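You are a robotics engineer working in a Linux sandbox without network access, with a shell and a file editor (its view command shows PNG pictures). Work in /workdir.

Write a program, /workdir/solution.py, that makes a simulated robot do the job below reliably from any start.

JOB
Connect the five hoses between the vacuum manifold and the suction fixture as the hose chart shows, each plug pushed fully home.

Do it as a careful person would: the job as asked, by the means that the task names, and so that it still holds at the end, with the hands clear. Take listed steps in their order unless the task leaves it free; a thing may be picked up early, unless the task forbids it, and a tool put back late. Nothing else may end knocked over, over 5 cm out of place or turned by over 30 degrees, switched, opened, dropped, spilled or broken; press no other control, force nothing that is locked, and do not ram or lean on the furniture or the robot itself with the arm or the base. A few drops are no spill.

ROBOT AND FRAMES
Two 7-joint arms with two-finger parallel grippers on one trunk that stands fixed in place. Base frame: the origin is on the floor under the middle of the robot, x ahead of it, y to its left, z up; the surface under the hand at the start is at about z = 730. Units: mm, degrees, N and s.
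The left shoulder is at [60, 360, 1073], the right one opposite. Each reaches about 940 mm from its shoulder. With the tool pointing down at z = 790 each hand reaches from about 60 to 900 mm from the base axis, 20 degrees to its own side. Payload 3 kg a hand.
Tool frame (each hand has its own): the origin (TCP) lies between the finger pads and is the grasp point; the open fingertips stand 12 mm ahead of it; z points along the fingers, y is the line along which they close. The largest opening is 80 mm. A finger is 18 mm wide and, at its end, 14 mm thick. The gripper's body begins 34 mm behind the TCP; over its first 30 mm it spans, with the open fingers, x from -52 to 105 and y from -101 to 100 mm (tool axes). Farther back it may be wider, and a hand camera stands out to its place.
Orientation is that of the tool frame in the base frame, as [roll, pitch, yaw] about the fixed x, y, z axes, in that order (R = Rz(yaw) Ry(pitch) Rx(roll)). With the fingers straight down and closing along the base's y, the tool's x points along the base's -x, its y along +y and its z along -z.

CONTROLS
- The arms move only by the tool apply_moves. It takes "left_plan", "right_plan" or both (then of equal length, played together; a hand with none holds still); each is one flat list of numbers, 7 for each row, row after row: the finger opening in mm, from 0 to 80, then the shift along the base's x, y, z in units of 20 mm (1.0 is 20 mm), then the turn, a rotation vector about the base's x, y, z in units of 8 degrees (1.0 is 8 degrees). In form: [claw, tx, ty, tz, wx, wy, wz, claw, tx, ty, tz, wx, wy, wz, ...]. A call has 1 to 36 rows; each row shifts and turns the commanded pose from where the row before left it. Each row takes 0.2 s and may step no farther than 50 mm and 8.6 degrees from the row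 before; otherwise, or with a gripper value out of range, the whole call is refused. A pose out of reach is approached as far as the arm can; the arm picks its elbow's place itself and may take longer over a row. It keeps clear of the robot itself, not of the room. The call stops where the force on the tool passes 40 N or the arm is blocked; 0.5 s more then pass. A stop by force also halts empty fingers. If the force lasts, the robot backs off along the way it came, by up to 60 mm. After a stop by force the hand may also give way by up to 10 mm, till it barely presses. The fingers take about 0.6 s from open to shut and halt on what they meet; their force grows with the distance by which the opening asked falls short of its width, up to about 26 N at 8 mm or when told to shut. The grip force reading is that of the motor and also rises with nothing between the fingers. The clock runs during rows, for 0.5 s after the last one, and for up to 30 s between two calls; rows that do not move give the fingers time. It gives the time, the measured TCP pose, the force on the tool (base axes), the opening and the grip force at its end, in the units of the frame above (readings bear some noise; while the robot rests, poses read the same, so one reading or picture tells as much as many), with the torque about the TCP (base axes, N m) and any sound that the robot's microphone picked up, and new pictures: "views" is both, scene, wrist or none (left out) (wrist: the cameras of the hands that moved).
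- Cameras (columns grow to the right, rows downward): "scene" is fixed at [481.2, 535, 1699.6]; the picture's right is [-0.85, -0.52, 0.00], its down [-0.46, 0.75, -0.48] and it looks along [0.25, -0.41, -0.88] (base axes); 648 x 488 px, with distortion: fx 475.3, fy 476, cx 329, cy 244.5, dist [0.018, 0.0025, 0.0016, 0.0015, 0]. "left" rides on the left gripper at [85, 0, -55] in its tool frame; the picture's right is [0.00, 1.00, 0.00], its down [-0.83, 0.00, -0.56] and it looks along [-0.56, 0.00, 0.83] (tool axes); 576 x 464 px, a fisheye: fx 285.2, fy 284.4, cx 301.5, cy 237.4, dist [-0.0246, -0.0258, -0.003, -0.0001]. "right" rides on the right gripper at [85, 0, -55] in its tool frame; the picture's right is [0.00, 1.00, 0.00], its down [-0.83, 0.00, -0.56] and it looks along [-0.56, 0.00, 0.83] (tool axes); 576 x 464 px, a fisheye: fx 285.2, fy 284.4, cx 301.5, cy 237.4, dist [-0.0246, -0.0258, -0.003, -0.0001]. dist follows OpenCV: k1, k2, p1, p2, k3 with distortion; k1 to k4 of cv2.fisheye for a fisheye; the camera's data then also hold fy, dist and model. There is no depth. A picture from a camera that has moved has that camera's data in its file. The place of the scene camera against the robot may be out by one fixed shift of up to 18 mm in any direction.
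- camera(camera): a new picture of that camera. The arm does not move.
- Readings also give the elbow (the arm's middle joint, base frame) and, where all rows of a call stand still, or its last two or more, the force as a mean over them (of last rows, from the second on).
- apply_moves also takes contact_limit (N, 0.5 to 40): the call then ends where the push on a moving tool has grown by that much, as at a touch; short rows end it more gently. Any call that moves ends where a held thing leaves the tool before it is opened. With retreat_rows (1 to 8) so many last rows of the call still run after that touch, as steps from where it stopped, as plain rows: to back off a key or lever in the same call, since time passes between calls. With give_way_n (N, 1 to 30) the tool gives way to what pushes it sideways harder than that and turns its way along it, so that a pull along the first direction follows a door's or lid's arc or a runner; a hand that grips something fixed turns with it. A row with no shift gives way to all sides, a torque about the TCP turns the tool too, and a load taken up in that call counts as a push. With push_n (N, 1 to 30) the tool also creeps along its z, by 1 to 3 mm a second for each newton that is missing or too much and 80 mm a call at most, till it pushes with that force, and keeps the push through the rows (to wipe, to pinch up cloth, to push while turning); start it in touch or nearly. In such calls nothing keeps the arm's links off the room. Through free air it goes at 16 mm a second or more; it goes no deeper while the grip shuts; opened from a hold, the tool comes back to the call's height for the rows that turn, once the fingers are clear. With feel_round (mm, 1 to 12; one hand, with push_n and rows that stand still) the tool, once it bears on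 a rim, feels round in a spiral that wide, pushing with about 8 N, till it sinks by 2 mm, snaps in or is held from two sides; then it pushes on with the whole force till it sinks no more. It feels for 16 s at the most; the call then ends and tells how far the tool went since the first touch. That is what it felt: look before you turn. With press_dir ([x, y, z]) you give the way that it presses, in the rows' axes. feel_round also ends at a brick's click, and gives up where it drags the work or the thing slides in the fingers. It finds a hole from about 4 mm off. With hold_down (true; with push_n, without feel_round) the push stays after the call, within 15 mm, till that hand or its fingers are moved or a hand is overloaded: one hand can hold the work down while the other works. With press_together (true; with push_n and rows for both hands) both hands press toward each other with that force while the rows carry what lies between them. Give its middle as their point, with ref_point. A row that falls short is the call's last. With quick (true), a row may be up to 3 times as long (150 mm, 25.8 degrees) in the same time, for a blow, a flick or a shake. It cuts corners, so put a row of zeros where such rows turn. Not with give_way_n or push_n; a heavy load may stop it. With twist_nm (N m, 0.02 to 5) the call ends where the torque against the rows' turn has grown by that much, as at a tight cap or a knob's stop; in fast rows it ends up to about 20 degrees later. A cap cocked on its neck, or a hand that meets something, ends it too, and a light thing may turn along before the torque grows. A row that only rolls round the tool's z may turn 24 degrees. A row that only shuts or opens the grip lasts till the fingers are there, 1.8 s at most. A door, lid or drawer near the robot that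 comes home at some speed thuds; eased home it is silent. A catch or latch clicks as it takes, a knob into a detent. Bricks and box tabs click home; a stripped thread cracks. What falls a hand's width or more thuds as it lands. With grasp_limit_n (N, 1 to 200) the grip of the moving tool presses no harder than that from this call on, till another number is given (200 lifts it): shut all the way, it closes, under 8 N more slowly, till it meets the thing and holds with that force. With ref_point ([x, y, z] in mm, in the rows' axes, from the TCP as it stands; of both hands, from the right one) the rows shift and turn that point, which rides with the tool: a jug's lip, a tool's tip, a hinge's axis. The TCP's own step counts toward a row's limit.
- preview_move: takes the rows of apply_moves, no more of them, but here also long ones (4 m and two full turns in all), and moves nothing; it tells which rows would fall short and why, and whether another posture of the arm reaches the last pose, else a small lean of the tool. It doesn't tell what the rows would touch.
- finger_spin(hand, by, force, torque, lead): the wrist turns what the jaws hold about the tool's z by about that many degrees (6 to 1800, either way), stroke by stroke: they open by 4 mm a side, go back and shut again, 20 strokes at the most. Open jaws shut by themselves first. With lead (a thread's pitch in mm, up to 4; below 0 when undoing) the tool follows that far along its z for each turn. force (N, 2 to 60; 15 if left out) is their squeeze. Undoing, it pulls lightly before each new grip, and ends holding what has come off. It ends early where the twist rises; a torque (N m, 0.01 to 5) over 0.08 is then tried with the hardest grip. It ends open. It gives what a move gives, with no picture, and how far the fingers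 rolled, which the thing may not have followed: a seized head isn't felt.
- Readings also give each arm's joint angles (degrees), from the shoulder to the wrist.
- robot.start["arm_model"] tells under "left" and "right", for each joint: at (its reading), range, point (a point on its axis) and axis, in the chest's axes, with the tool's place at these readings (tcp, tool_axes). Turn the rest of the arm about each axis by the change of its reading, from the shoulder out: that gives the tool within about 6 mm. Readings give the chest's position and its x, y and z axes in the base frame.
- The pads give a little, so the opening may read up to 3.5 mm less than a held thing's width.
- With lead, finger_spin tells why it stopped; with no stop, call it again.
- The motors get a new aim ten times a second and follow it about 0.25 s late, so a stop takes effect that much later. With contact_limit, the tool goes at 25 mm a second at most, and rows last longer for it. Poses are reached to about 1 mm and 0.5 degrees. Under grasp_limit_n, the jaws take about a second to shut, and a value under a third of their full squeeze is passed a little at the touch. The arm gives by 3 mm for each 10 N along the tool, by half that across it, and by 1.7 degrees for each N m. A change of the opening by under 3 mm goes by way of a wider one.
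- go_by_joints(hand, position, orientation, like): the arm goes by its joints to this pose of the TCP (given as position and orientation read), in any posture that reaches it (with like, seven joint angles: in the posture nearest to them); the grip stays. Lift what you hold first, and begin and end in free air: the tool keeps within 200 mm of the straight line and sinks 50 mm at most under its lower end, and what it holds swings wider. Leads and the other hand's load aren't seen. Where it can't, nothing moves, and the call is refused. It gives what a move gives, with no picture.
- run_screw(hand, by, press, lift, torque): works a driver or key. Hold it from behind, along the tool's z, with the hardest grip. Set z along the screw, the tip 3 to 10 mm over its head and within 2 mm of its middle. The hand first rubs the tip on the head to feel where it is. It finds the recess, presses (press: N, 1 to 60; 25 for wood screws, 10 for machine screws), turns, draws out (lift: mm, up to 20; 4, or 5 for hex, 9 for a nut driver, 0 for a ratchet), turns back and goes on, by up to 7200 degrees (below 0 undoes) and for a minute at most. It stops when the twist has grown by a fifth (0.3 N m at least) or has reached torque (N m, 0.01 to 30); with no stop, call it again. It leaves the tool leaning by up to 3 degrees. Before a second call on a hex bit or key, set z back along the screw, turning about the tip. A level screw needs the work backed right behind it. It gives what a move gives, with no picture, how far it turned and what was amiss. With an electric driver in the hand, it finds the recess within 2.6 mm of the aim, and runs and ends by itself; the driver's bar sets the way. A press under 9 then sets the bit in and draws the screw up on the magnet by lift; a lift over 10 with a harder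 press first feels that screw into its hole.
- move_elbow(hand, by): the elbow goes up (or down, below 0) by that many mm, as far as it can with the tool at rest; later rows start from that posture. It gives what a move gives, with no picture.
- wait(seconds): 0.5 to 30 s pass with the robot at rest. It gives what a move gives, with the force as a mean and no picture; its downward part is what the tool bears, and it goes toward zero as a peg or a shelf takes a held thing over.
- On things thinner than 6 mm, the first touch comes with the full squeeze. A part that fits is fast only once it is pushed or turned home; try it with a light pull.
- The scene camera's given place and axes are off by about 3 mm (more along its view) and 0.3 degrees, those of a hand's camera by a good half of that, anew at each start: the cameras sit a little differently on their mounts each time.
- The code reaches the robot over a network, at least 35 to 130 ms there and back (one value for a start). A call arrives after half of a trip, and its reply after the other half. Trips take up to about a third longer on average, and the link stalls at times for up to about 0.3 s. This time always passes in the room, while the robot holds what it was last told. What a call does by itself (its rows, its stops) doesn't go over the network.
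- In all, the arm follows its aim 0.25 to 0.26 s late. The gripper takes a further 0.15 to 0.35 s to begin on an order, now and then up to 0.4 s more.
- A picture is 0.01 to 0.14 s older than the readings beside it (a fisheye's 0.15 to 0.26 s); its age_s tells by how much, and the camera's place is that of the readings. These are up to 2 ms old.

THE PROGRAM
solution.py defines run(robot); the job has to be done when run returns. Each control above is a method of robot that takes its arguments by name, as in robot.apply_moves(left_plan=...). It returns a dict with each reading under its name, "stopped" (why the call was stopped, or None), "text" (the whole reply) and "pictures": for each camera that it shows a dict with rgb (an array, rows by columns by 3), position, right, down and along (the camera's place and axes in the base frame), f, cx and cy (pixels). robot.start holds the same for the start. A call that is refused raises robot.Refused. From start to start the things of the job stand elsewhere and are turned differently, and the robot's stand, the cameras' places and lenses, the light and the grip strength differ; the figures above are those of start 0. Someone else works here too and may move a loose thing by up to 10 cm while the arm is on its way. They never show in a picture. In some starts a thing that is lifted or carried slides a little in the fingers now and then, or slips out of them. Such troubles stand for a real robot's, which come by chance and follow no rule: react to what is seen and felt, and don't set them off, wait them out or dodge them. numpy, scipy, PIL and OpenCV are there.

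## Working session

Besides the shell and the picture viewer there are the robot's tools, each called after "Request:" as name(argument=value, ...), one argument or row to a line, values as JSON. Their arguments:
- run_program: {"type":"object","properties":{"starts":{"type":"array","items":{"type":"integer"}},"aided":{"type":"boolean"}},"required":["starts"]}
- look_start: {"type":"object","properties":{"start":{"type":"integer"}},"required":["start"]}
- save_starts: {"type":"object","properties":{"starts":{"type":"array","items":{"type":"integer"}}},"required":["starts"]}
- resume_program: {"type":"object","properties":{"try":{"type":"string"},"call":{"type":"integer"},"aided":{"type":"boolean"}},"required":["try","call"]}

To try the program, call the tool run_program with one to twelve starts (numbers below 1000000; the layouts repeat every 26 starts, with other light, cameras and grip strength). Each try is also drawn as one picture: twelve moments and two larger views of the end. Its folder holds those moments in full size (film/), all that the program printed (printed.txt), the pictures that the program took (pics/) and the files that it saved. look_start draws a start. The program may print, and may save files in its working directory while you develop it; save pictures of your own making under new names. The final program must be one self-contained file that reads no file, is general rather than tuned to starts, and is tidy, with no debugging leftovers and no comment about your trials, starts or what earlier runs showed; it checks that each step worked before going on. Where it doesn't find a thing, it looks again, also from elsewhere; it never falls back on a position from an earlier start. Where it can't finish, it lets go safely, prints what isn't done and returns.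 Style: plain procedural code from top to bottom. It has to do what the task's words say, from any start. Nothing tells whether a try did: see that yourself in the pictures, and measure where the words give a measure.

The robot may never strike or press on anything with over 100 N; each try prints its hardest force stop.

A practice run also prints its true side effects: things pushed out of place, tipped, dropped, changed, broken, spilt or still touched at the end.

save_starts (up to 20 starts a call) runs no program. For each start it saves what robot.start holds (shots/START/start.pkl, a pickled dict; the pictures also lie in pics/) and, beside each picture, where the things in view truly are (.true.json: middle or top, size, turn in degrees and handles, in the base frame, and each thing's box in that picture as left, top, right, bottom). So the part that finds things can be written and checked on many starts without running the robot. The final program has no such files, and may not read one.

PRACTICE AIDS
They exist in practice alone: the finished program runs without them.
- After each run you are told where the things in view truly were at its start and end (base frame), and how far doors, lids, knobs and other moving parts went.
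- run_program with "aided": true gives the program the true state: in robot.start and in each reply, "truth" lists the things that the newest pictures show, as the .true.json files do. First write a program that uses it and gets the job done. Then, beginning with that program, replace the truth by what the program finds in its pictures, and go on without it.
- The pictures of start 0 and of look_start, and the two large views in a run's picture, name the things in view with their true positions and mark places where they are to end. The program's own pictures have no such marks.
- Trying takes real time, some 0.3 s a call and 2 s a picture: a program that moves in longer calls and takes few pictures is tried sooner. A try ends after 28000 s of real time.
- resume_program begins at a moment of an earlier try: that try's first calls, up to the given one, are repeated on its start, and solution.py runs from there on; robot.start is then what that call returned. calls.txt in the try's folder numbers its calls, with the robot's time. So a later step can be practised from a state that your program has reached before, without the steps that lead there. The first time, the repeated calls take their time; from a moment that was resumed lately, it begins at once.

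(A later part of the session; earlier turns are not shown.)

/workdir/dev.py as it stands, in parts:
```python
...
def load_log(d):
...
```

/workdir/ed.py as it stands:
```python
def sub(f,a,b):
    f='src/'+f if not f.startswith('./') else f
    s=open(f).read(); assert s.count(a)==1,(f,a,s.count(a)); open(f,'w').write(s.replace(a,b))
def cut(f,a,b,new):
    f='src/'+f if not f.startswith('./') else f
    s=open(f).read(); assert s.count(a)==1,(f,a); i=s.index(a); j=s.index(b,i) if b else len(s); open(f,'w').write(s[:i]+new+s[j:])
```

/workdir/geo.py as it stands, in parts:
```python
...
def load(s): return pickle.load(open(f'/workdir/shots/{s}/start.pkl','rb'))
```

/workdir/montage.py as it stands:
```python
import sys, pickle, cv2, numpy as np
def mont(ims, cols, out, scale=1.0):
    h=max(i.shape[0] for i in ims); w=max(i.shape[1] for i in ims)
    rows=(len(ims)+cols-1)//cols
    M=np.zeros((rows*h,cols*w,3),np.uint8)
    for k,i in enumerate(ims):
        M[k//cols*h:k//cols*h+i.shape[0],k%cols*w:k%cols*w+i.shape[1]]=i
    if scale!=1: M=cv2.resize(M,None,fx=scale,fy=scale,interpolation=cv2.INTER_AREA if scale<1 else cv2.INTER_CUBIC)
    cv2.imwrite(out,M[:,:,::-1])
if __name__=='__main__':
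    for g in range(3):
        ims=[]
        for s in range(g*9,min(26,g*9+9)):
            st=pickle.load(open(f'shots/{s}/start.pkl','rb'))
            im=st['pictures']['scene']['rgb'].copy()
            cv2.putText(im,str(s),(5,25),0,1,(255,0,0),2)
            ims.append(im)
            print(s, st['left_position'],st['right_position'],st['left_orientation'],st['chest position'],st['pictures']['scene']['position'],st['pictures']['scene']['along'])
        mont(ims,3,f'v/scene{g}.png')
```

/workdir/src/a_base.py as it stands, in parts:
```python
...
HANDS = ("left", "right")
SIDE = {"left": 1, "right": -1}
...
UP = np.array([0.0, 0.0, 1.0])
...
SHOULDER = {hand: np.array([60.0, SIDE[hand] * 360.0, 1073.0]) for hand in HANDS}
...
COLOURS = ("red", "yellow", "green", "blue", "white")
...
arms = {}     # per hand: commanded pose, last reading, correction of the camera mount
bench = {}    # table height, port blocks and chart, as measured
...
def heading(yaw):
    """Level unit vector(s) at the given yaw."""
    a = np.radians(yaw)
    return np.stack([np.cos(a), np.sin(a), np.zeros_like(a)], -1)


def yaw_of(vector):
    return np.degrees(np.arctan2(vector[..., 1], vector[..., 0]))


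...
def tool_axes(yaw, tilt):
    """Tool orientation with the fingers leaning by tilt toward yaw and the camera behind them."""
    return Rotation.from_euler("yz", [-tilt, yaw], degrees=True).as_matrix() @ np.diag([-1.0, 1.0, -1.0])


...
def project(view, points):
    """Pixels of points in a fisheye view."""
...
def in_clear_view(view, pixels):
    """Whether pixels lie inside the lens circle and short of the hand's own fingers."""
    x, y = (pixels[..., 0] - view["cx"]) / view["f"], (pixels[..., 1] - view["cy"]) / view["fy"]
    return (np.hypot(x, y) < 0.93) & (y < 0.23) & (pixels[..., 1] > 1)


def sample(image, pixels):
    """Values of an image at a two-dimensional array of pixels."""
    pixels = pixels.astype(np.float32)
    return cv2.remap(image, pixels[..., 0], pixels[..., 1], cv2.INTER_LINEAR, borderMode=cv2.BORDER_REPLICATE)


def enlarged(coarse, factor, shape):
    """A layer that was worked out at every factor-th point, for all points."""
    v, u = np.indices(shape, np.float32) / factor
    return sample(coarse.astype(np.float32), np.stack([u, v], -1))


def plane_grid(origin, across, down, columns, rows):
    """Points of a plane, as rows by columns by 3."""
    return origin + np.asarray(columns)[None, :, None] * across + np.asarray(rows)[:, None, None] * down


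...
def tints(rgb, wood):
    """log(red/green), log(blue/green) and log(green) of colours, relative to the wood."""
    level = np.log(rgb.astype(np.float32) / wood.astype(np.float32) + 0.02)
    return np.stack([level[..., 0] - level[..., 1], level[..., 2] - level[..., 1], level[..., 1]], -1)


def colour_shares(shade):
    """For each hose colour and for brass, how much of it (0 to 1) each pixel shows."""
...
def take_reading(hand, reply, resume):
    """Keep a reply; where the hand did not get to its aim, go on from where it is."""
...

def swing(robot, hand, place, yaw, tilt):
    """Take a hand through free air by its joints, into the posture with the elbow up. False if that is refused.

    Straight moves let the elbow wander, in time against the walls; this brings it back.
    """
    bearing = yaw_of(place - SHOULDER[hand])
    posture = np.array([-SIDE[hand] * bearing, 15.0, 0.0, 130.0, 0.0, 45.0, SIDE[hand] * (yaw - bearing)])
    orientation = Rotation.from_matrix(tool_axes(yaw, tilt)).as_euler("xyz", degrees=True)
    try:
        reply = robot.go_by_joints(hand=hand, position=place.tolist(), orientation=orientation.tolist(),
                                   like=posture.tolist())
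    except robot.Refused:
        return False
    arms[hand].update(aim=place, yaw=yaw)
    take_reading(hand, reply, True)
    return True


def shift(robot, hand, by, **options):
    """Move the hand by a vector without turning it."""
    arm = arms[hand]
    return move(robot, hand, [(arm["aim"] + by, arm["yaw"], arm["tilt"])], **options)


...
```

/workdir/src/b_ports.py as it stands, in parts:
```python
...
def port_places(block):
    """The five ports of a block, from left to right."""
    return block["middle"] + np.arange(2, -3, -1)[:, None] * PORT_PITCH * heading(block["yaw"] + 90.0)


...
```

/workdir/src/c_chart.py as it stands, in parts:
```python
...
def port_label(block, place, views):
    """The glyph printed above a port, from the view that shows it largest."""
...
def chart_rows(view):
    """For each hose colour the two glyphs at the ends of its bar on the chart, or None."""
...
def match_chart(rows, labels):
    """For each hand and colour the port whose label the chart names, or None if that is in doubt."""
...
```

View /workdir/v/a.png

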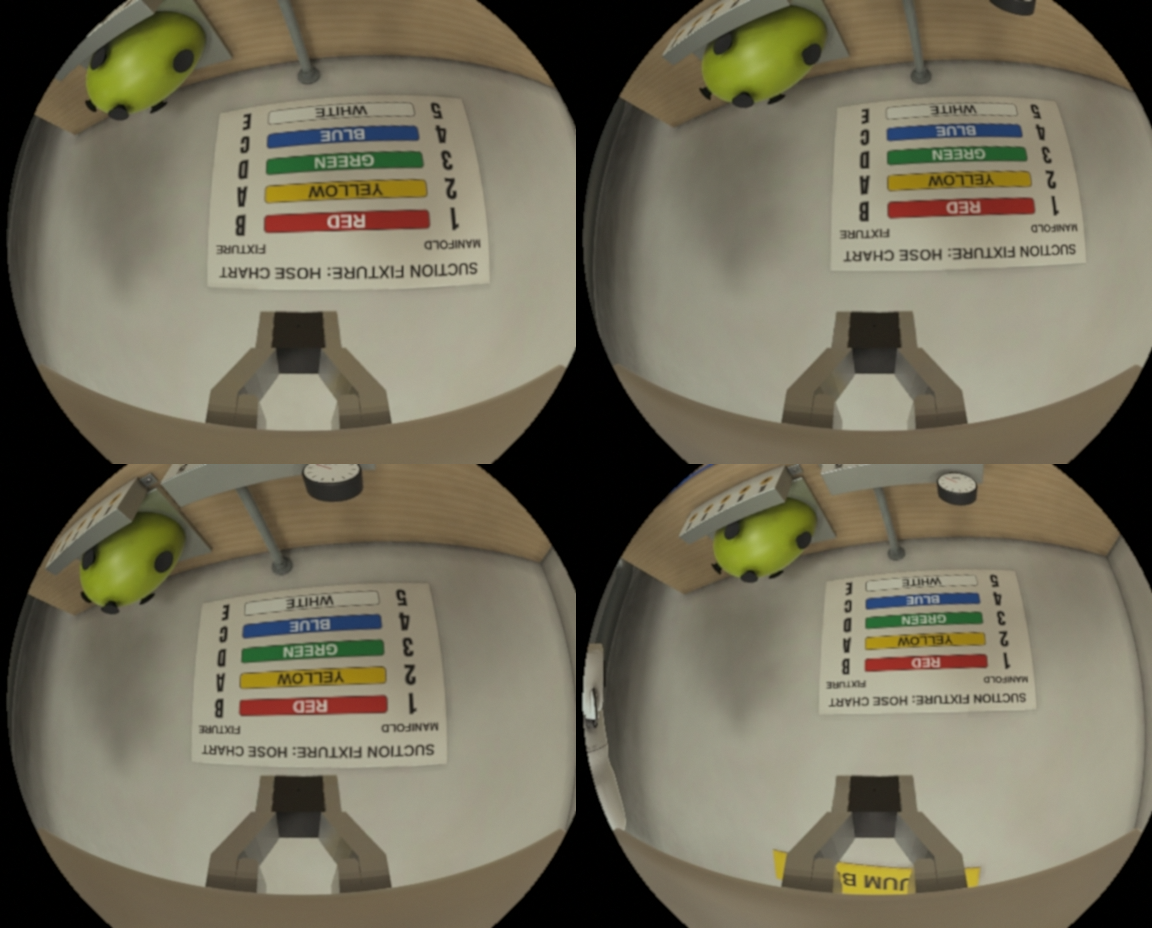

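```bash
cd /workdir && cat > t14.py <<'E'
from dev import *
V=load_log('runs/027_start55')
print(len(V))
views=V[2:10]
labels={side:[port_label(bench[side],p,views) for p in port_places(bench[side])] for side in HANDS}
ims=[]
for view in V[10:14]:
    rows=chart_rows(view)
    print(rows is not None, rows and match_chart(rows,labels))
    wall = bench["origin"] + 300.0 * heading(bench["yaw"])
    points = plane_grid(wall, heading(bench["yaw"] - 90.0), -UP, np.arange(-550, 354, 4.0), np.arange(-600, -36, 4.0))
    pixels = enlarged(project(view, points), 5, (700, 1125))
    clear = in_clear_view(view, pixels)
    shares = colour_shares(sample(view["tints"], pixels))
    for colour in COLOURS[:4]:
        boxes = ndimage.find_objects(ndimage.label((shares[colour] > 0.6) & clear)[0])
        print('  ',colour,[(b[1].start,b[1].stop,b[0].start,b[0].stop) for b in boxes if b[1].stop-b[1].start>60])
    if rows:
        for hand,column in zip(HANDS,(0,1)):
            print(np.round([[rows[c][column]@l for l in labels[hand]] for c in COLOURS],2))
    ims.append(sample(view['rgb'],pixels))
mont(ims,2,'v/a.png',0.5)
E
python3 t14.py
```

```text
14
False None
   red [(347, 515, 360, 392), (480, 645, 360, 392)]
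   yellow [(347, 645, 417, 449)]
   green [(347, 646, 473, 506)]
   blue [(347, 647, 529, 563)]
False None
   red [(346, 488, 361, 392), (518, 643, 361, 392)]
   yellow [(347, 644, 417, 449)]
   green [(346, 446, 474, 506), (515, 644, 474, 506)]
   blue [(346, 645, 530, 564)]
False None
   red [(349, 494, 359, 391), (501, 646, 359, 390)]
   yellow [(349, 647, 416, 448)]
   green [(349, 647, 472, 504)]
   blue [(349, 648, 528, 562)]
False None
   red [(349, 479, 362, 393), (524, 644, 362, 393)]
   yellow [(349, 644, 418, 449)]
   green [(349, 447, 474, 506), (538, 645, 474, 506)]
   blue [(348, 524, 530, 564), (527, 646, 530, 564)]
```

```bash
cd /workdir && awk '$4=="r"' runs/027_start65/moves.txt | sed -n '/^1[6-9][0-9] /,/^20[7-9] /p' | cut -c1-150 | head -40; grep -n -B12 -A12 "blocked" runs/027_start65/trace.txt | cut -c1-170; grep -l "blocked" runs/02[2-7]*/moves.txt; python3 - <<'E'
import pickle
st=pickle.load(open('shots/13/start.pkl','rb'))
for h in ('left','right'):
    m=st['arm_model'][h]
    print(h,m if h=='right' else '')
E
```

```text
160 280.6 apply r 5 [736, -85, 778] 0 16 J [40, 53, -19, 92, 17, 25, 16] E [306, -188, 1202] 
161 282.9 apply r 1 [736, -85, 778] -1 15 J [40, 53, -19, 92, 17, 25, 16] E [306, -188, 1202] 
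162 283.9 apply r 2 [740, -85, 807] -1 15 J [40, 50, -20, 92, 16, 27, 16] E [298, -193, 1220] 
163 285.1 apply r 3 [741, -86, 909] -1 15 J [42, 39, -23, 94, 13, 35, 17] E [274, -207, 1269] 
165 293.1 go_by r 0 [727, -70, 910] -1 15 J [55, 51, -44, 79, 37, 64, 95] E [274, -164, 1225] 
166 294.7 apply r 5 [727, -70, 910] -90 0 J [55, 51, -44, 79, 37, 64, 95] E [274, -164, 1225] 
170 300.3 go_by r 0 [606, -135, 1060] -90 0 J [14, 16, 8, 96, 3, 81, 21] E [220, -309, 1354] 
171 301.9 apply r 5 [606, -135, 1060] 0 -15 J [14, 16, 8, 96, 3, 81, 21] E [220, -309, 1354] 
184 325.2 go_by r 0 [324, -184, 910] 0 -15 J [1, -27, 40, 169, 30, 37, 101] E [-30, -309, 1383] 
185 326.9 apply r 6 [324, -184, 870] -87 0 J [-2, -17, 43, 170, 28, 26, 102] E [24, -299, 1390] 
187 328.8 apply r 6 [425, -180, 869] -87 0 J [-20, 0, 46, 155, 0, 25, 114] E [135, -324, 1388] 
189 330.8 apply r 3 [373, -162, 870] -89 18 J [-46, -22, 89, 155, 13, 38, 119] E [39, -219, 1367] 
190 332.6 apply r 6 [373, -162, 772] -89 18 J [-76, -35, 126, 151, 38, 27, 104] E [71, -129, 1302] 
191 335.0 apply r 9 [374, -162, 745] -89 18 J [-80, -40, 131, 148, 46, 27, 100] E [76, -104, 1278] 
192 336.1 apply r 1 [374, -162, 745] -89 18 J [-80, -40, 131, 148, 46, 27, 100] E [76, -104, 1278] 
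193 336.9 apply r 1 [373, -162, 748] -89 18 J [-79, -40, 131, 148, 46, 27, 100] E [78, -107, 1279] 
194 342.7 apply r 18 [642, 5, 804] 0 18 J [-119, -46, 151, 105, 24, 20, 22] E [228, -135, 1239] 
207 375.8 apply r 6 [701, 5, 803] 0 18 J [-121, -55, 148, 91, 31, 28, 16] E [251, -125, 1194] 
40-  ends lr(384,249) rr(382,-282) ly(149,368) ry-(267,-148) lb(176,282) rb^(202,-230) lw(217,240) rw(224,-290) y<bw b<yw
41- connect red [('left', 'left', 92), ('right', 'right', -87)]
42-   located view 37 ([384.4, 249.8, 8.6], 'moved', [-0.3, 0.5], 0)
43-   take left True tilt 18.0 h 15.8 ('shut', 15.0, 'at', [384.9, 245.4, 15.7])
44-   located view 39 ([382.6, -282.5, 9.2], 'moved', [-0.2, -0.8], -2)
45-   take right True tilt 18.0 h 15.8 ('shut', 15.0, 'at', [382.5, -277.2, 15.3])
46-     . left [19.8, 243.8, 48.4] it sank and bears again, or is held from two sides [3.3, -0.4, 0.5] F [1, 1, -1] o 14.8
47-     . left [20.1, 244.1, 47.4] it sank and bears again, or is held from two sides [3.7, -0.2, -0.1] snap F [0, 1, 1] o 14.9
48-   AGAIN left red 5.0 ('shut', 14.9, 'at', [24.0, 244.4, 47.2])
49-   plug_in left red True
50-     . right [17.5, -110.1, 47.1] it sank and bears again, or is held from two sides [10.3, 0.2, 0.6] snap F [0, 0, -2] o 15.2
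51-   plug_in right red True
52:     . right [146.2, -248.9, 296.8] the arm was blocked F [0, 0, 0] o 49.9
53-  gaps view 41 lr:-1.0 lg:-0.75 rr:-1.0 rg:-1.0
54-SURVEY 6 view 43 n 2 call,t (219, None)
55-  ends ly(149,368) ry-(267,-148) lb(176,282) rb^(201,-230) lw(217,240) rw(224,-290) y<bw b<yw
56- plans w/w:-18
57- lift lw L len 0 open 22.0 [217, 240, 16] 88 to [263, 239] 84 
58- lift rw R len 0 open 22.0 [224, -290, 16] 91 to [318, -289] 84 
59-   located view 45 ([216.5, 241.0, 10.2], 'moved', [0.3, 0.8], 0)
60-   take left True tilt 0.0 h 16.7 ('shut', 15.1, 'at', [217.0, 240.8, 16.1])
61-   located view 47 ([224.3, -289.7, 10.8], 'moved', [-0.5, 0.7], -1)
62-   take right True tilt 0.0 h 17.3 ('shut', 14.9, 'at', [223.9, -290.0, 16.3])
63-  gaps view 49 lr:-1.0 lg:-0.75 rr:-0.75 rg:-1.25
64-SURVEY 7 view 51 n 2 call,t (260, None)
runs/027_start65/moves.txt
left 
right {'at': [19.43, 15.66, 4.13, 98.83, -1.22, 65.55, 23.92], 'range': [[-164.0, 164.0], [-99.0, 99.0], [-164.0, 164.0], [6.0, 174.0], [-164.0, 164.0], [-33.0, 179.0], [-209.0, 119.0]], 'point': [[60.0, -360.0, 0.0], [60.0, -360.0, 0.0], [140.4, -331.6, 304.3], [213.2, -299.7, 282.1], [564.7, -145.7, 198.2], [564.7, -145.7, 198.2], [645.1, -110.1, 91.2]], 'axis': [[0.0, 0.0, 1.0], [-0.3326, 0.9431, 0.0], [0.2546, 0.0898, 0.9629], [-0.3972, 0.9175, 0.0194], [0.8322, 0.369, -0.4138], [-0.4054, 0.9142, 0.0], [0.0, 0.0, -1.0]], 'slides': [False, False, False, False, False, False, False], 'tcp': [645.1, -110.1, -8.8], 'tool_axes': [[-1.0, 0.0001, 0.0], [0.0001, 1.0, 0.0], [0.0, 0.0, -1.0]]}
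```

```bash
cd /workdir && cat > t15.py <<'E'
import glob,re,sys,numpy as np
rows=[]
for d in sorted(sum((glob.glob(f'runs/{a}_start*') for a in sys.argv[1:]),[])):
    last={};t0=0
    for l in open(d+'/moves.txt'):
        m=re.match(r'(\d+) (\S+) (\S+) (\w) \d+ (\[.*?\]) (\S+) (\S+) J (\[.*?\]) E (\[.*?\])',l)
        J=np.array(eval(m[8])); h=m[4]
        if m[3]=='go_by' and h in last: rows.append((d[5:],int(m[1]),h,last[h],J,float(m[2])-t0,eval(m[9])))
        last[h]=J; t0=float(m[2])
print(len(rows))
d=np.array([np.abs(r[3]-r[4]) for r in rows]); print(np.percentile(d,[50,90,99,100],axis=0))
for r in rows:
    if max(np.abs(r[3]-r[4])[[0,2]])>70 or abs(r[4][2])>70: print(r[0],r[1],r[2],r[3].tolist(),r[4].tolist(),round(r[5],1),r[6])
E
python3 t15.py 022 026 027
```

```text
1646
[[ 17.    20.    14.    19.    10.    27.    73.  ]
 [ 38.5   39.    40.    47.    33.    48.    92.  ]
 [153.    76.55 154.2   71.    51.    73.   155.65]
 [175.   102.   182.    78.   101.    75.   200.  ]]
022_start1 188 l [96, 10, -57, 138, 15, 37, 118] [8, 19, 0, 92, 2, 83, 8] 3.4 [239, 336, 1346]
022_start1 319 l [-130, -52, 132, 90, 48, 42, -14] [-4, 1, 11, 119, 0, 60, 7] 4.7 [149, 352, 1388]
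022_start1 413 l [-128, -53, 136, 84, 40, 44, -1] [14, 4, 2, 115, 0, 60, 16] 5.0 [163, 332, 1381]
022_start10 173 l [-105, -51, 112, 114, 67, 42, -28] [7, -16, 0, 138, 0, 58, 8] 3.9 [51, 360, 1399]
022_start10 365 r [-121, -34, 140, 110, 30, 29, 1] [50, 37, -30, 95, 22, 54, 102] 5.7 [251, -195, 1281]
022_start10 393 r [-44, -35, 93, 142, 27, 51, 105] [51, 37, -30, 95, 22, 54, 102] 4.3 [250, -196, 1282]
022_start10 421 r [-36, -44, 89, 145, 37, 54, 95] [50, 37, -30, 95, 22, 54, 102] 4.1 [251, -193, 1281]
022_start10 449 r [-29, -36, 86, 148, 28, 50, 104] [50, 37, -30, 95, 22, 54, 102] 4.0 [251, -198, 1282]
022_start10 516 r [-62, -48, 98, 131, 38, 60, 101] [50, 37, -30, 95, 22, 54, 102] 4.4 [249, -196, 1282]
022_start10 789 l [-108, -52, 111, 114, 69, 46, -33] [16, 24, -11, 111, 7, 45, 91] 4.5 [259, 323, 1330]
022_start10 790 r [-117, -38, 138, 105, 31, 34, 7] [50, 37, -30, 95, 22, 54, 102] 5.7 [248, -196, 1280]
022_start11 311 l [-69, -41, 96, 140, 33, 49, 89] [33, 28, -20, 107, 13, 48, 96] 4.0 [258, 266, 1317]
022_start11 375 l [-118, -38, 140, 105, 29, 31, 8] [26, -6, 3, 127, 0, 59, 29] 4.9 [106, 334, 1395]
022_start11 430 l [-122, -33, 139, 114, 32, 27, -2] [33, 28, -20, 107, 13, 48, 96] 5.3 [259, 266, 1319]
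022_start11 431 r [-119, -34, 134, 115, 37, 28, -8] [41, 30, -26, 105, 17, 49, 96] 5.4 [254, -239, 1308]
022_start11 535 l [102, 22, -91, 147, 8, 38, 98] [33, 28, -20, 107, 12, 47, 96] 2.7 [254, 266, 1316]
022_start4 241 r [126, 34, -96, 150, 50, 47, 86] [37, 49, -32, 75, 26, 63, 92] 3.3 [313, -224, 1228]
022_start4 394 l [-131, -51, 130, 93, 51, 42, -20] [37, 48, -34, 78, 28, 62, 88] 6.0 [312, 226, 1232]
022_start5 201 l [-131, -61, 122, 74, 51, 72, 80] [8, 20, 1, 91, 2, 84, 8] 5.4 [242, 337, 1344]
022_start8 179 r [-123, -45, 139, 94, 34, 38, 4] [52, 47, -43, 86, 34, 61, 92] 6.4 [271, -176, 1242]
022_start8 257 r [131, 9, -94, 147, 16, 35, 119] [53, 48, -45, 85, 36, 62, 91] 2.9 [270, -175, 1241]
022_start8 360 r [-119, -52, 138, 82, 33, 44, 14] [53, 47, -44, 86, 36, 61, 91] 6.0 [269, -175, 1243]
022_start8 423 l [43, 39, 41, 94, -28, 61, 16] [35, 37, -31, 96, 23, 54, 86] 2.8 [286, 250, 1285]
022_start8 468 l [-124, -44, 131, 103, 47, 36, -16] [35, 37, -31, 96, 22, 54, 86] 6.3 [286, 254, 1283]
022_start9 332 l [-123, -44, 130, 104, 47, 36, -15] [35, 36, -30, 96, 22, 54, 86] 6.6 [282, 253, 1286]
026_start41 462 l [-127, -53, 134, 84, 42, 43, -2] [15, 4, 1, 115, 0, 61, 16] 4.9 [160, 334, 1382]
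026_start43 308 l [-128, -53, 132, 86, 46, 46, -8] [36, 49, -34, 77, 28, 63, 89] 5.9 [315, 228, 1233]
026_start44 57 r [9, 3, 4, 114, 3, 78, 12] [-61, -56, 89, 141, 66, 65, 76] 9.2 [6, -92, 1249]
026_start44 104 r [-99, -59, 109, 108, 69, 49, -18] [40, 30, -26, 105, 17, 49, 96] 5.0 [253, -239, 1309]
026_start44 150 l [-121, -34, 137, 114, 34, 28, -4] [33, 28, -20, 107, 12, 48, 97] 5.4 [255, 266, 1318]
026_start44 151 r [-120, -34, 135, 115, 36, 28, -7] [40, 30, -26, 104, 17, 49, 96] 5.4 [257, -242, 1309]
026_start45 356 l [-123, -43, 130, 104, 46, 36, -14] [36, 36, -31, 96, 22, 54, 86] 5.3 [283, 254, 1283]
026_start45 395 l [-124, -43, 135, 101, 40, 35, -7] [11, -6, 2, 128, 0, 58, 13] 4.6 [107, 349, 1396]
026_start46 306 l [-120, -34, 136, 114, 35, 29, -4] [33, 28, -20, 107, 12, 48, 97] 5.2 [256, 269, 1316]
026_start46 347 l [-118, -38, 140, 105, 30, 32, 8] [26, -6, 3, 127, 0, 58, 29] 4.9 [102, 333, 1396]
026_start46 405 r [-118, -37, 139, 107, 30, 31, 6] [41, 30, -26, 105, 17, 49, 96] 5.4 [253, -238, 1308]
026_start47 416 l [-129, -51, 134, 87, 42, 42, -6] [36, 48, -33, 78, 28, 62, 89] 5.7 [312, 229, 1233]
026_start48 75 l [86, 22, -63, 131, 30, 42, 88] [6, 10, 3, 104, 2, 80, 9] 3.0 [200, 340, 1372]
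026_start48 174 l [121, 8, -92, 146, 15, 35, 119] [39, 38, -30, 94, 22, 54, 91] 3.1 [281, 233, 1277]
026_start48 320 l [-120, -47, 136, 93, 37, 38, 3] [7, 2, 20, 118, 0, 60, 27] 4.9 [146, 321, 1388]
026_start49 183 l [-26, -46, 66, 167, 56, 52, 90] [29, 26, -20, 110, 12, 46, 92] 3.2 [256, 283, 1325]
026_start49 280 l [-118, -36, 133, 113, 38, 30, -7] [13, -14, 1, 136, 0, 58, 14] 4.5 [61, 359, 1399]
026_start49 388 l [-115, -37, 127, 116, 47, 31, -17] [28, 26, -20, 110, 12, 47, 93] 5.3 [256, 284, 1322]
026_start49 389 r [-116, -37, 135, 111, 36, 30, -1] [43, 33, -24, 100, 17, 50, 101] 5.4 [253, -226, 1300]
027_start50 120 l [-126, -54, 133, 84, 43, 43, -3] [17, 4, 0, 115, 0, 61, 17] 5.1 [162, 332, 1385]
027_start50 171 l [-126, -56, 136, 78, 39, 45, 4] [21, 10, 4, 108, -1, 62, 25] 5.0 [183, 306, 1371]
027_start50 267 l [-129, -51, 131, 91, 49, 42, -14] [-1, 1, 9, 119, 0, 60, 8] 4.5 [146, 351, 1389]
027_start51 314 l [-126, -53, 134, 86, 43, 41, -4] [17, 6, 4, 112, 0, 61, 20] 5.0 [170, 319, 1377]
027_start51 385 l [-128, -52, 133, 88, 44, 42, -8] [-1, 2, 13, 117, -1, 60, 12] 4.8 [154, 343, 1385]
027_start52 98 r [84, 6, -49, 141, 8, 36, 119] [10, 20, 1, 90, 3, 84, 10] 3.3 [245, -324, 1338]
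027_start52 239 l [-128, -52, 136, 84, 39, 43, -1] [13, 4, 3, 115, 0, 61, 17] 5.3 [162, 329, 1382]
027_start54 488 r [36, 74, 69, 55, -65, 83, -17] [54, 51, -44, 79, 36, 64, 96] 4.3 [272, -160, 1227]
027_start54 534 l [-129, -46, 123, 106, 59, 41, -35] [24, 33, -22, 99, 15, 51, 86] 5.1 [289, 292, 1293]
027_start54 573 l [-127, -45, 126, 106, 55, 39, -29] [-5, -8, 2, 129, 0, 59, -4] 4.4 [98, 361, 1395]
027_start58 334 l [-126, -56, 134, 78, 40, 46, 4] [23, 10, 2, 108, 0, 63, 25] 5.1 [182, 306, 1372]
027_start59 241 l [-116, -39, 123, 116, 54, 33, -25] [16, 24, -11, 111, 6, 46, 92] 4.7 [257, 318, 1330]
027_start64 88 l [123, 34, -90, 144, 49, 48, 86] [8, 19, 0, 92, 2, 84, 8] 4.1 [241, 332, 1344]
027_start64 384 l [-130, -62, 120, 74, 54, 72, 79] [8, 19, 1, 92, 2, 84, 8] 5.2 [240, 332, 1344]
027_start64 506 l [-123, -57, 121, 90, 59, 48, -18] [-5, 1, 12, 119, 0, 60, 8] 4.6 [149, 350, 1386]
027_start64 522 r [-131, -60, 125, 72, 48, 71, 84] [10, 20, 1, 91, 3, 84, 10] 5.9 [244, -328, 1344]
027_start65 164 l [-126, -42, 130, 106, 49, 36, -21] [25, 33, -22, 98, 16, 51, 86] 5.4 [288, 289, 1294]
027_start65 215 l [-128, -46, 122, 106, 60, 41, -36] [25, 34, -23, 98, 16, 52, 85] 5.1 [291, 286, 1293]
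027_start65 216 r [-119, -53, 138, 81, 34, 44, 14] [-53, 23, 77, 121, -17, 44, -13] 5.7 [211, -421, 1355]
027_start65 446 r [-122, -56, 129, 77, 44, 68, 93] [13, 17, 9, 96, 3, 82, 21] 4.6 [222, -311, 1354]
027_start65 481 l [-125, -42, 136, 102, 40, 35, -8] [15, -5, 2, 126, 0, 59, 17] 4.8 [115, 347, 1396]
```

```bash
cd /workdir && cat > t16.py <<'E'
import glob,re,sys,pickle,numpy as np
from scipy.spatial.transform import Rotation as R
M=pickle.load(open('shots/13/start.pkl','rb'))['arm_model']
def fk(h,J):
    m=M['left' if h=='l' else 'right']; Rm=np.eye(3); t=np.zeros(3); pts=[]
    for p,a,d in zip(np.array(m['point']),np.array(m['axis']),np.array(J)-m['at']):
        pts.append(Rm@p+t)
        r=R.from_rotvec(a*d,degrees=True).as_matrix(); t=Rm@(p-r@p)+t; Rm=Rm@r
    return Rm@m['tcp']+t+[0,0,1073],pts[3]+[0,0,1073],Rm@np.array(m['tool_axes']).T
def path(h,A,B):
    P=[fk(h,np.array(A)+s*(np.array(B)-A)) for s in np.linspace(0,1,21)]
    T=np.array([p[0] for p in P]); E=np.array([p[1] for p in P]); d=T[-1]-T[0]
    s=np.clip((T-T[0])@d/(d@d+1e-9),0,1); dev=np.linalg.norm(T-T[0]-s[:,None]*d,axis=1).max()
    return round(dev),round(min(T[0,2],T[-1,2])-T[:,2].min()),round((E[:,1]*(1 if h=='l' else -1)).max())
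def swings(*runs):
    rows=[]
    for d in sorted(sum((glob.glob(f'runs/{a}_start*') for a in runs),[])):
        last={};t0=0
        for l in open(d+'/moves.txt'):
            m=re.match(r'(\d+) (\S+) (\S+) (\w) \d+ (\[.*?\]) (\S+) (\S+) J (\[.*?\]) E (\[.*?\])',l)
            J=np.array(eval(m[8])); h=m[4]
            if m[3]=='go_by' and h in last: rows.append((d[5:],int(m[1]),h,last[h],J,float(m[2])-t0))
            last[h]=J; t0=float(m[2])
    return rows
if __name__=='__main__':
    print(path('r',[-119,-53,138,81,34,44,14],[55,51,-44,79,37,64,95]))
    rows=swings('022','026','027')
    out=[(path(r[2],r[3],r[4]),r) for r in rows]
    D=np.array([o[0] for o in out]); F=np.array([abs(r[3][2])>70 for r in rows])
    print(np.percentile(D[F],[50,90,100],axis=0)); print(np.percentile(D[~F],[50,90,99,100],axis=0))
    for p,r in out:
        if p[0]>160 or p[1]>35 or p[2]>400: print(p,r[0],r[1],r[2],r[3].tolist(),r[4].tolist(),round(r[5],1))
E
python3 t16.py
```

```text
(611, 0, 353)
[[313.    0.  348.5]
 [442.8   0.  376.2]
 [599.   33.  424. ]]
[[ 12.     0.   339.  ]
 [ 34.     6.   368.  ]
 [ 62.13  31.13 405.13]
 [174.   163.   424.  ]]
(37, 0, 413) 022_start1 168 r [1, -1, -6, 120, 0, 61, -4] [13, -22, -31, 167, -21, 34, 72] 2.6
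(45, 0, 403) 022_start1 189 r [38, -13, -37, 158, -14, 33, 104] [11, 20, 0, 90, 3, 84, 10] 3.2
(52, 40, 373) 022_start1 228 l [-9, 38, 19, 95, -25, 33, 24] [37, 49, -34, 78, 28, 62, 89] 2.4
(254, 0, 350) 022_start1 319 l [-130, -52, 132, 90, 48, 42, -14] [-4, 1, 11, 119, 0, 60, 7] 4.7
(293, 0, 338) 022_start1 413 l [-128, -53, 136, 84, 40, 44, -1] [14, 4, 2, 115, 0, 60, 16] 5.0
(22, 0, 411) 022_start10 49 l [-22, 8, -3, 136, 0, 37, -107] [-6, 0, 5, 117, 0, 77, 0] 3.3
(182, 0, 361) 022_start10 173 l [-105, -51, 112, 114, 67, 42, -28] [7, -16, 0, 138, 0, 58, 8] 3.9
(19, 0, 406) 022_start10 255 l [-3, -17, 0, 138, 0, 58, -4] [-13, 19, -4, 119, 2, 42, 66] 2.5
(371, 0, 347) 022_start10 365 r [-121, -34, 140, 110, 30, 29, 1] [50, 37, -30, 95, 22, 54, 102] 5.7
(207, 0, 312) 022_start10 393 r [-44, -35, 93, 142, 27, 51, 105] [51, 37, -30, 95, 22, 54, 102] 4.3
(233, 0, 313) 022_start10 421 r [-36, -44, 89, 145, 37, 54, 95] [50, 37, -30, 95, 22, 54, 102] 4.1
(194, 0, 309) 022_start10 449 r [-29, -36, 86, 148, 28, 50, 104] [50, 37, -30, 95, 22, 54, 102] 4.0
(293, 0, 322) 022_start10 516 r [-62, -48, 98, 131, 38, 60, 101] [50, 37, -30, 95, 22, 54, 102] 4.4
(16, 10, 413) 022_start10 571 l [-26, 23, 25, 121, -23, 22, 16] [16, 24, -11, 112, 6, 45, 92] 2.6
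(362, 0, 361) 022_start10 789 l [-108, -52, 111, 114, 69, 46, -33] [16, 24, -11, 111, 7, 45, 91] 4.5
(405, 0, 342) 022_start10 790 r [-117, -38, 138, 105, 31, 34, 7] [50, 37, -30, 95, 22, 54, 102] 5.7
(221, 0, 336) 022_start11 311 l [-69, -41, 96, 140, 33, 49, 89] [33, 28, -20, 107, 13, 48, 96] 4.0
(164, 0, 335) 022_start11 375 l [-118, -38, 140, 105, 29, 31, 8] [26, -6, 3, 127, 0, 59, 29] 4.9
(322, 0, 353) 022_start11 430 l [-122, -33, 139, 114, 32, 27, -2] [33, 28, -20, 107, 13, 48, 96] 5.3
(327, 0, 349) 022_start11 431 r [-119, -34, 134, 115, 37, 28, -8] [41, 30, -26, 105, 17, 49, 96] 5.4
(21, 0, 415) 022_start14 56 l [4, 19, 0, 93, 1, 84, 4] [-16, 21, -2, 116, 1, 44, 74] 8.8
(36, 0, 407) 022_start14 313 l [4, 19, 0, 92, 1, 84, 4] [-16, 8, -9, 136, 2, 37, 61] 5.1
(34, 0, 406) 022_start14 344 l [5, 19, -1, 93, 1, 84, 4] [-15, 8, -10, 135, 2, 37, 59] 6.3
(33, 0, 411) 022_start14 383 l [4, 19, 0, 93, 1, 84, 4] [-17, 10, -8, 132, 3, 38, 69] 5.2
(20, 0, 402) 022_start4 126 l [7, 19, 1, 92, 2, 84, 8] [-7, 43, -6, 78, 5, 59, 66] 2.3
(557, 0, 384) 022_start4 394 l [-131, -51, 130, 93, 51, 42, -20] [37, 48, -34, 78, 28, 62, 88] 6.0
(385, 0, 360) 022_start5 201 l [-131, -61, 122, 74, 51, 72, 80] [8, 20, 1, 91, 2, 84, 8] 5.4
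(509, 0, 360) 022_start8 179 r [-123, -45, 139, 94, 34, 38, 4] [52, 47, -43, 86, 34, 61, 92] 6.4
(584, 0, 352) 022_start8 360 r [-119, -52, 138, 82, 33, 44, 14] [53, 47, -44, 86, 36, 61, 91] 6.0
(110, 56, 253) 022_start8 423 l [43, 39, 41, 94, -28, 61, 16] [35, 37, -31, 96, 23, 54, 86] 2.8
(441, 0, 369) 022_start8 468 l [-124, -44, 131, 103, 47, 36, -16] [35, 37, -31, 96, 22, 54, 86] 6.3
(20, 0, 408) 022_start9 165 l [5, 9, 0, 106, 1, 80, 4] [-14, 19, -3, 119, 1, 42, 72] 2.4
(430, 0, 367) 022_start9 332 l [-123, -44, 130, 104, 47, 36, -15] [35, 36, -30, 96, 22, 54, 86] 6.6
(19, 0, 410) 026_start41 197 l [9, 0, -3, 120, 0, 60, 6] [-14, 20, -4, 117, 2, 43, 76] 2.5
(301, 0, 339) 026_start41 462 l [-127, -53, 134, 84, 42, 43, -2] [15, 4, 1, 115, 0, 61, 16] 4.9
(22, 0, 401) 026_start43 55 l [8, 20, 0, 92, 2, 84, 8] [-7, 31, -9, 99, 6, 50, 80] 8.6
(599, 0, 382) 026_start43 308 l [-128, -53, 132, 86, 46, 46, -8] [36, 49, -34, 77, 28, 63, 89] 5.9
(41, 38, 361) 026_start43 355 l [-5, 37, 15, 96, -20, 32, 22] [37, 49, -34, 77, 28, 62, 89] 2.4
(174, 0, 340) 026_start44 57 r [9, 3, 4, 114, 3, 78, 12] [-61, -56, 89, 141, 66, 65, 76] 9.2
(447, 0, 342) 026_start44 104 r [-99, -59, 109, 108, 69, 49, -18] [40, 30, -26, 105, 17, 49, 96] 5.0
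(327, 0, 352) 026_start44 150 l [-121, -34, 137, 114, 34, 28, -4] [33, 28, -20, 107, 12, 48, 97] 5.4
(323, 0, 351) 026_start44 151 r [-120, -34, 135, 115, 36, 28, -7] [40, 30, -26, 104, 17, 49, 96] 5.4
(25, 0, 416) 026_start45 34 l [6, 9, -2, 106, 2, 80, 4] [-11, 46, -1, 74, 1, 61, 63] 10.8
(28, 0, 418) 026_start45 165 l [5, 9, 0, 106, 1, 80, 4] [-19, 14, -5, 126, 2, 40, 77] 8.6
(38, 36, 312) 026_start45 263 r [10, 31, 5, 105, -14, 28, 25] [53, 47, -44, 86, 36, 61, 91] 2.3
(425, 0, 367) 026_start45 356 l [-123, -43, 130, 104, 46, 36, -14] [36, 36, -31, 96, 22, 54, 86] 5.3
(201, 0, 348) 026_start45 395 l [-124, -43, 135, 101, 40, 35, -7] [11, -6, 2, 128, 0, 58, 13] 4.6
(23, 0, 404) 026_start46 133 l [6, -16, 0, 138, 0, 58, 6] [-14, 11, -7, 132, 2, 38, 76] 2.5
(324, 0, 352) 026_start46 306 l [-120, -34, 136, 114, 35, 29, -4] [33, 28, -20, 107, 12, 48, 97] 5.2
(367, 0, 345) 026_start46 405 r [-118, -37, 139, 107, 30, 31, 6] [41, 30, -26, 105, 17, 49, 96] 5.4
(30, 0, 403) 026_start47 122 l [-22, 10, 6, 132, -2, 37, -106] [6, 19, 3, 92, 1, 84, 9] 3.5
(30, 0, 417) 026_start47 127 l [6, 19, 3, 92, 1, 84, 8] [-18, 18, -2, 120, 1, 42, 70] 7.2
(584, 0, 381) 026_start47 416 l [-129, -51, 134, 87, 42, 42, -6] [36, 48, -33, 78, 28, 62, 89] 5.7
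(210, 0, 323) 026_start48 320 l [-120, -47, 136, 93, 37, 38, 3] [7, 2, 20, 118, 0, 60, 27] 4.9
(164, 0, 332) 026_start49 183 l [-26, -46, 66, 167, 56, 52, 90] [29, 26, -20, 110, 12, 46, 92] 3.2
(315, 0, 357) 026_start49 388 l [-115, -37, 127, 116, 47, 31, -17] [28, 26, -20, 110, 12, 47, 93] 5.3
(367, 0, 343) 026_start49 389 r [-116, -37, 135, 111, 36, 30, -1] [43, 33, -24, 100, 17, 50, 101] 5.4
(305, 0, 338) 027_start50 120 l [-126, -54, 133, 84, 43, 43, -3] [17, 4, 0, 115, 0, 61, 17] 5.1
(340, 0, 328) 027_start50 171 l [-126, -56, 136, 78, 39, 45, 4] [21, 10, 4, 108, -1, 62, 25] 5.0
(252, 0, 349) 027_start50 267 l [-129, -51, 131, 91, 49, 42, -14] [-1, 1, 9, 119, 0, 60, 8] 4.5
(42, 39, 370) 027_start50 324 l [-8, 38, 18, 95, -23, 34, 23] [37, 48, -34, 78, 28, 62, 89] 2.3
(289, 0, 332) 027_start51 314 l [-126, -53, 134, 86, 43, 41, -4] [17, 6, 4, 112, 0, 61, 20] 5.0
(254, 0, 343) 027_start51 385 l [-128, -52, 133, 88, 44, 42, -8] [-1, 2, 13, 117, -1, 60, 12] 4.8
(46, 42, 393) 027_start51 442 l [-14, 38, 21, 96, -23, 33, 18] [32, 46, -31, 81, 25, 60, 86] 2.4
(292, 0, 338) 027_start52 239 l [-128, -52, 136, 84, 39, 43, -1] [13, 4, 3, 115, 0, 61, 17] 5.3
(37, 0, 401) 027_start54 140 l [-26, -1, -6, 148, 0, 34, -96] [0, 9, 0, 106, 0, 80, 0] 3.0
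(38, 36, 297) 027_start54 380 r [13, 34, 6, 100, -17, 31, 32] [55, 51, -44, 79, 37, 64, 95] 2.3
(169, 163, 165) 027_start54 488 r [36, 74, 69, 55, -65, 83, -17] [54, 51, -44, 79, 36, 64, 96] 4.3
(417, 0, 379) 027_start54 534 l [-129, -46, 123, 106, 59, 41, -35] [24, 33, -22, 99, 15, 51, 86] 5.1
(46, 45, 244) 027_start54 535 r [22, 44, 9, 82, -22, 41, 44] [55, 51, -44, 80, 37, 64, 95] 2.3
(194, 0, 360) 027_start54 573 l [-127, -45, 126, 106, 55, 39, -29] [-5, -8, 2, 129, 0, 59, -4] 4.4
(34, 0, 409) 027_start58 247 l [9, 19, -1, 92, 2, 84, 8] [-19, 11, -2, 131, 1, 38, 71] 5.8
(344, 0, 328) 027_start58 334 l [-126, -56, 134, 78, 40, 46, 4] [23, 10, 2, 108, 0, 63, 25] 5.1
(24, 0, 415) 027_start59 102 l [-4, -16, 0, 138, 0, 58, -4] [-12, 24, -9, 111, 5, 45, 43] 1.9
(311, 0, 365) 027_start59 241 l [-116, -39, 123, 116, 54, 33, -25] [16, 24, -11, 111, 6, 46, 92] 4.7
(12, 11, 405) 027_start59 380 l [-22, 23, 21, 121, -20, 21, 14] [16, 24, -11, 111, 6, 45, 91] 2.5
(385, 0, 359) 027_start64 384 l [-130, -62, 120, 74, 54, 72, 79] [8, 19, 1, 92, 2, 84, 8] 5.2
(268, 0, 350) 027_start64 506 l [-123, -57, 121, 90, 59, 48, -18] [-5, 1, 12, 119, 0, 60, 8] 4.6
(388, 0, 356) 027_start64 522 r [-131, -60, 125, 72, 48, 71, 84] [10, 20, 1, 91, 3, 84, 10] 5.9
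(20, 0, 424) 027_start65 55 l [0, 9, 0, 106, 0, 80, 0] [-17, 22, -5, 114, 3, 44, 52] 8.3
(405, 0, 375) 027_start65 164 l [-126, -42, 130, 106, 49, 36, -21] [25, 33, -22, 98, 16, 51, 86] 5.4
(419, 0, 380) 027_start65 215 l [-128, -46, 122, 106, 60, 41, -36] [25, 34, -23, 98, 16, 52, 85] 5.1
(215, 0, 424) 027_start65 216 r [-119, -53, 138, 81, 34, 44, 14] [-53, 23, 77, 121, -17, 44, -13] 5.7
(14, 0, 404) 027_start65 401 l [2, 9, -3, 106, 0, 80, -1] [-9, 27, -7, 105, 4, 48, 52] 5.0
(329, 0, 336) 027_start65 446 r [-122, -56, 129, 77, 44, 68, 93] [13, 17, 9, 96, 3, 82, 21] 4.6
(186, 0, 343) 027_start65 481 l [-125, -42, 136, 102, 40, 35, -8] [15, -5, 2, 126, 0, 59, 17] 4.8
```

```bash
cd /workdir && cat > t17.py <<'E'
from t16 import *
for h in 'lr':
    for J4 in (120,125,128): 
        p,e,A=fk(h,[12,0,0,J4,0,180-J4,12]); print(h,J4,p.round(),e.round(),np.hypot(p[0]-60,abs(p[1])-360).round(),A.round(2)[:,2])
rows=swings('022','026','027'); rest=np.array([12,0,0,125,0,55,12])
for lim in (45,55,65):
    a=[];b=[]
    for r in rows:
        if r[0]=='027_start65' and r[1]==216: continue
        if abs(r[3][2])>lim:
            mid=rest+np.array([1,0,-1,0,0,0,0])*(r[3][0]-12)
            a.append(path(r[2],r[3],mid)+path(r[2],mid,rest)+path(r[2],rest,r[4]))
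        else: b.append(path(r[2],r[3],r[4]))
    print(lim,len(a),np.percentile(a,[50,95,100],axis=0).round(),np.percentile(b,[99,99.8,100],axis=0).round(),sep='\n')
E
python3 t17.py
```

```text
l 120 [ 592.  247. 1061.] [ 141.  343. 1389.] 544.0 [-0. -0. -1.]
l 125 [ 581.  249. 1029.] [ 141.  343. 1389.] 532.0 [-0. -0. -1.]
l 128 [ 572.  251. 1011.] [ 141.  343. 1389.] 524.0 [-0. -0. -1.]
r 120 [ 592. -247. 1061.] [ 141. -343. 1389.] 544.0 [-0. -0. -1.]
r 125 [ 581. -249. 1029.] [ 141. -343. 1389.] 532.0 [-0. -0. -1.]
r 128 [ 572. -251. 1011.] [ 141. -343. 1389.] 524.0 [-0. -0. -1.]
45
68
[[ 23.   0. 343.   0.   0. 343.   4.   0. 343.]
 [ 71.   0. 343.   0.   0. 343.  32.   0. 350.]
 [ 79.  10. 400.   0.   0. 343.  51.   0. 361.]]
[[ 60.  30. 405.]
 [ 89.  40. 416.]
 [174.  56. 424.]]
55
62
[[ 24.   0. 343.   0.   0. 343.   4.   0. 343.]
 [ 66.   0. 343.   0.   0. 343.  33.   0. 350.]
 [ 79.  10. 343.   0.   0. 343.  51.   0. 361.]]
[[ 60.  30. 405.]
 [ 90.  40. 416.]
 [174.  56. 424.]]
65
59
[[ 24.   0. 343.   0.   0. 343.   5.   0. 343.]
 [ 67.   0. 343.   0.   0. 343.  31.   0. 351.]
 [ 79.  10. 343.   0.   0. 343.  42.   0. 361.]]
[[ 60.  30. 405.]
 [ 90.  40. 416.]
 [174.  56. 424.]]
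```

```bash
cd /workdir && cat ed.py && python3 - <<'E'
from ed import *
cut('a_base.py','def swing(','def shift(','''def by_joints(robot, hand, place, yaw, tilt, posture):
    """Take a hand through free air by its joints, into about that posture. False if that is refused."""
    orientation = Rotation.from_matrix(tool_axes(yaw, tilt)).as_euler("xyz", degrees=True)
    try:
        reply = robot.go_by_joints(hand=hand, position=place.tolist(), orientation=orientation.tolist(),
                                   like=[float(angle) for angle in posture])
    except robot.Refused:
        return False
    arms[hand].update(aim=place, yaw=yaw)
    take_reading(hand, reply, True)
    return not reply["stopped"]


def swing(robot, hand, place, yaw, tilt):
    """Take a hand to a pose with the elbow up; straight moves let the elbow wander, in time against the walls.

    A shoulder that has wound round is first unwound with the upper arm upright, where nothing swings out.
    """
    turn, _, twist = arms[hand]["reply"][hand + "_joint angles"][:3]
    upright = SHOULDER[hand] + 532.0 * heading(-SIDE[hand] * 12.0) - 44.0 * UP
    for first in (turn, 12.0) if abs(twist) > 55.0 else ():
        if not by_joints(robot, hand, upright, 0.0, 0.0, [first, 0, 12 - first, 125, 0, 55, 12]):
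            return False
    bearing = yaw_of(place - SHOULDER[hand])
    posture = [-SIDE[hand] * bearing, 15, 0, 130, 0, 45, SIDE[hand] * (yaw - bearing)]
    return by_joints(robot, hand, place, yaw, tilt, posture)


''')
sub('c_chart.py','''        boxes = ndimage.find_objects(ndimage.label((shares[colour] > 0.6) & clear)[0])
        boxes = [box for box in boxes if box[1].stop - box[1].start > max(100, 4 * (box[0].stop - box[0].start))]
        if len(boxes) != 1:
            return None
        bars[colour] = [(boxes[0][0].start + boxes[0][0].stop) / 2, boxes[0][0].stop - boxes[0][0].start,
                        boxes[0][1].start, boxes[0][1].stop]
''','''        coloured = ndimage.grey_opening((shares[colour] > 0.55) & clear, (9, 9))
        boxes = ndimage.find_objects(ndimage.label(ndimage.grey_closing(coloured, (1, 201)))[0])    # over the lettering
        boxes = [box for box in boxes if box[1].stop - box[1].start > max(100, 4 * (box[0].stop - box[0].start))]
        if not boxes:
            return None
        down, across = max(boxes, key=lambda box: shares[colour][box].sum())
        bars[colour] = [(down.start + down.stop) / 2, down.stop - down.start, across.start, across.stop]
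''')
E
cat > t14.py <<'E'
from dev import *
import os,re
from multiprocessing import Pool
def worse(v,blur,noise,rng):
    im=v['rgb'].astype(np.float32)
    if blur: im=cv2.GaussianBlur(im,(0,0),blur)
    im=np.clip(im+rng.normal(0,noise,im.shape),0,255).astype(np.uint8)
    return dict(v,rgb=im,tints=tints(im,v['wood']))
def job(d):
    cv2.setNumThreads(1)
    V=load_log(d)[:16]; rng=np.random.default_rng(0); out=[]
    charts=[v for v in V if v['at_axes'][2,2]>-0.72]
    rings=[v for v in V[2:] if v['at'][2]<960 and v['at'][0]>560][:8]
    for blur,noise in ((0,0),(0.7,2),(1.1,3),(0,7)):
        views=[worse(v,blur,noise,rng) for v in rings]
        labels={side:[port_label(bench[side],p,views) for p in port_places(bench[side])] for side in HANDS}
        if any(l is None for s in HANDS for l in labels[s]): out.append('L'); continue
        s=''
        for v in charts:
            rows=chart_rows(worse(v,blur,noise,rng)); c=rows and match_chart(rows,labels)
            s+='r' if not rows else 'm' if not c else '+' if [c['left'][k] for k in COLOURS]==[0,1,2,3,4] and [c['right'][k] for k in COLOURS]==[1,0,3,2,4] else 'WRONG'
        out.append(s)
    return d[5:],out
if __name__=='__main__':
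    ds=[d for a in sys.argv[1:] for d in sorted(glob.glob(f'runs/{a}_start*')) if os.path.exists(d+'/log.pkl')]
    with Pool(3) as p:
        for d,o in p.imap(job,ds):
            if any(set(x)!={'+'} for x in o): print(d,o,flush=True)
    print(len(ds))
E
nproc; time python3 t14.py 022 026 027 011
```

```text
def sub(f,a,b):
    f='src/'+f if not f.startswith('./') else f
    s=open(f).read(); assert s.count(a)==1,(f,a,s.count(a)); open(f,'w').write(s.replace(a,b))
def cut(f,a,b,new):
    f='src/'+f if not f.startswith('./') else f
    s=open(f).read(); assert s.count(a)==1,(f,a); i=s.index(a); j=s.index(b,i) if b else len(s); open(f,'w').write(s[:i]+new+s[j:])
2
011_start15 ['rr+', 'rr+', 'rr+', 'rr+']
011_start16 ['rr+', 'rr+', 'rr+', 'rr+']
011_start17 ['rr+', 'rr+', 'rr+', 'rr+']
011_start18 ['L', 'L', 'L', 'L']
011_start19 ['rr+', 'rr+', 'rr+', 'rr+']
011_start22 ['rr+', 'rr+', 'rr+', 'rr+']
011_start23 ['rr+', 'rr+', 'rr+', 'rr+']
011_start24 ['rr+', 'rr+', 'rr+', 'rr+']
011_start25 ['rr+', 'rr+', 'rr+', 'rr+']
35
real	2m25.374s
user	2m33.806s
sys	2m3.476s
```

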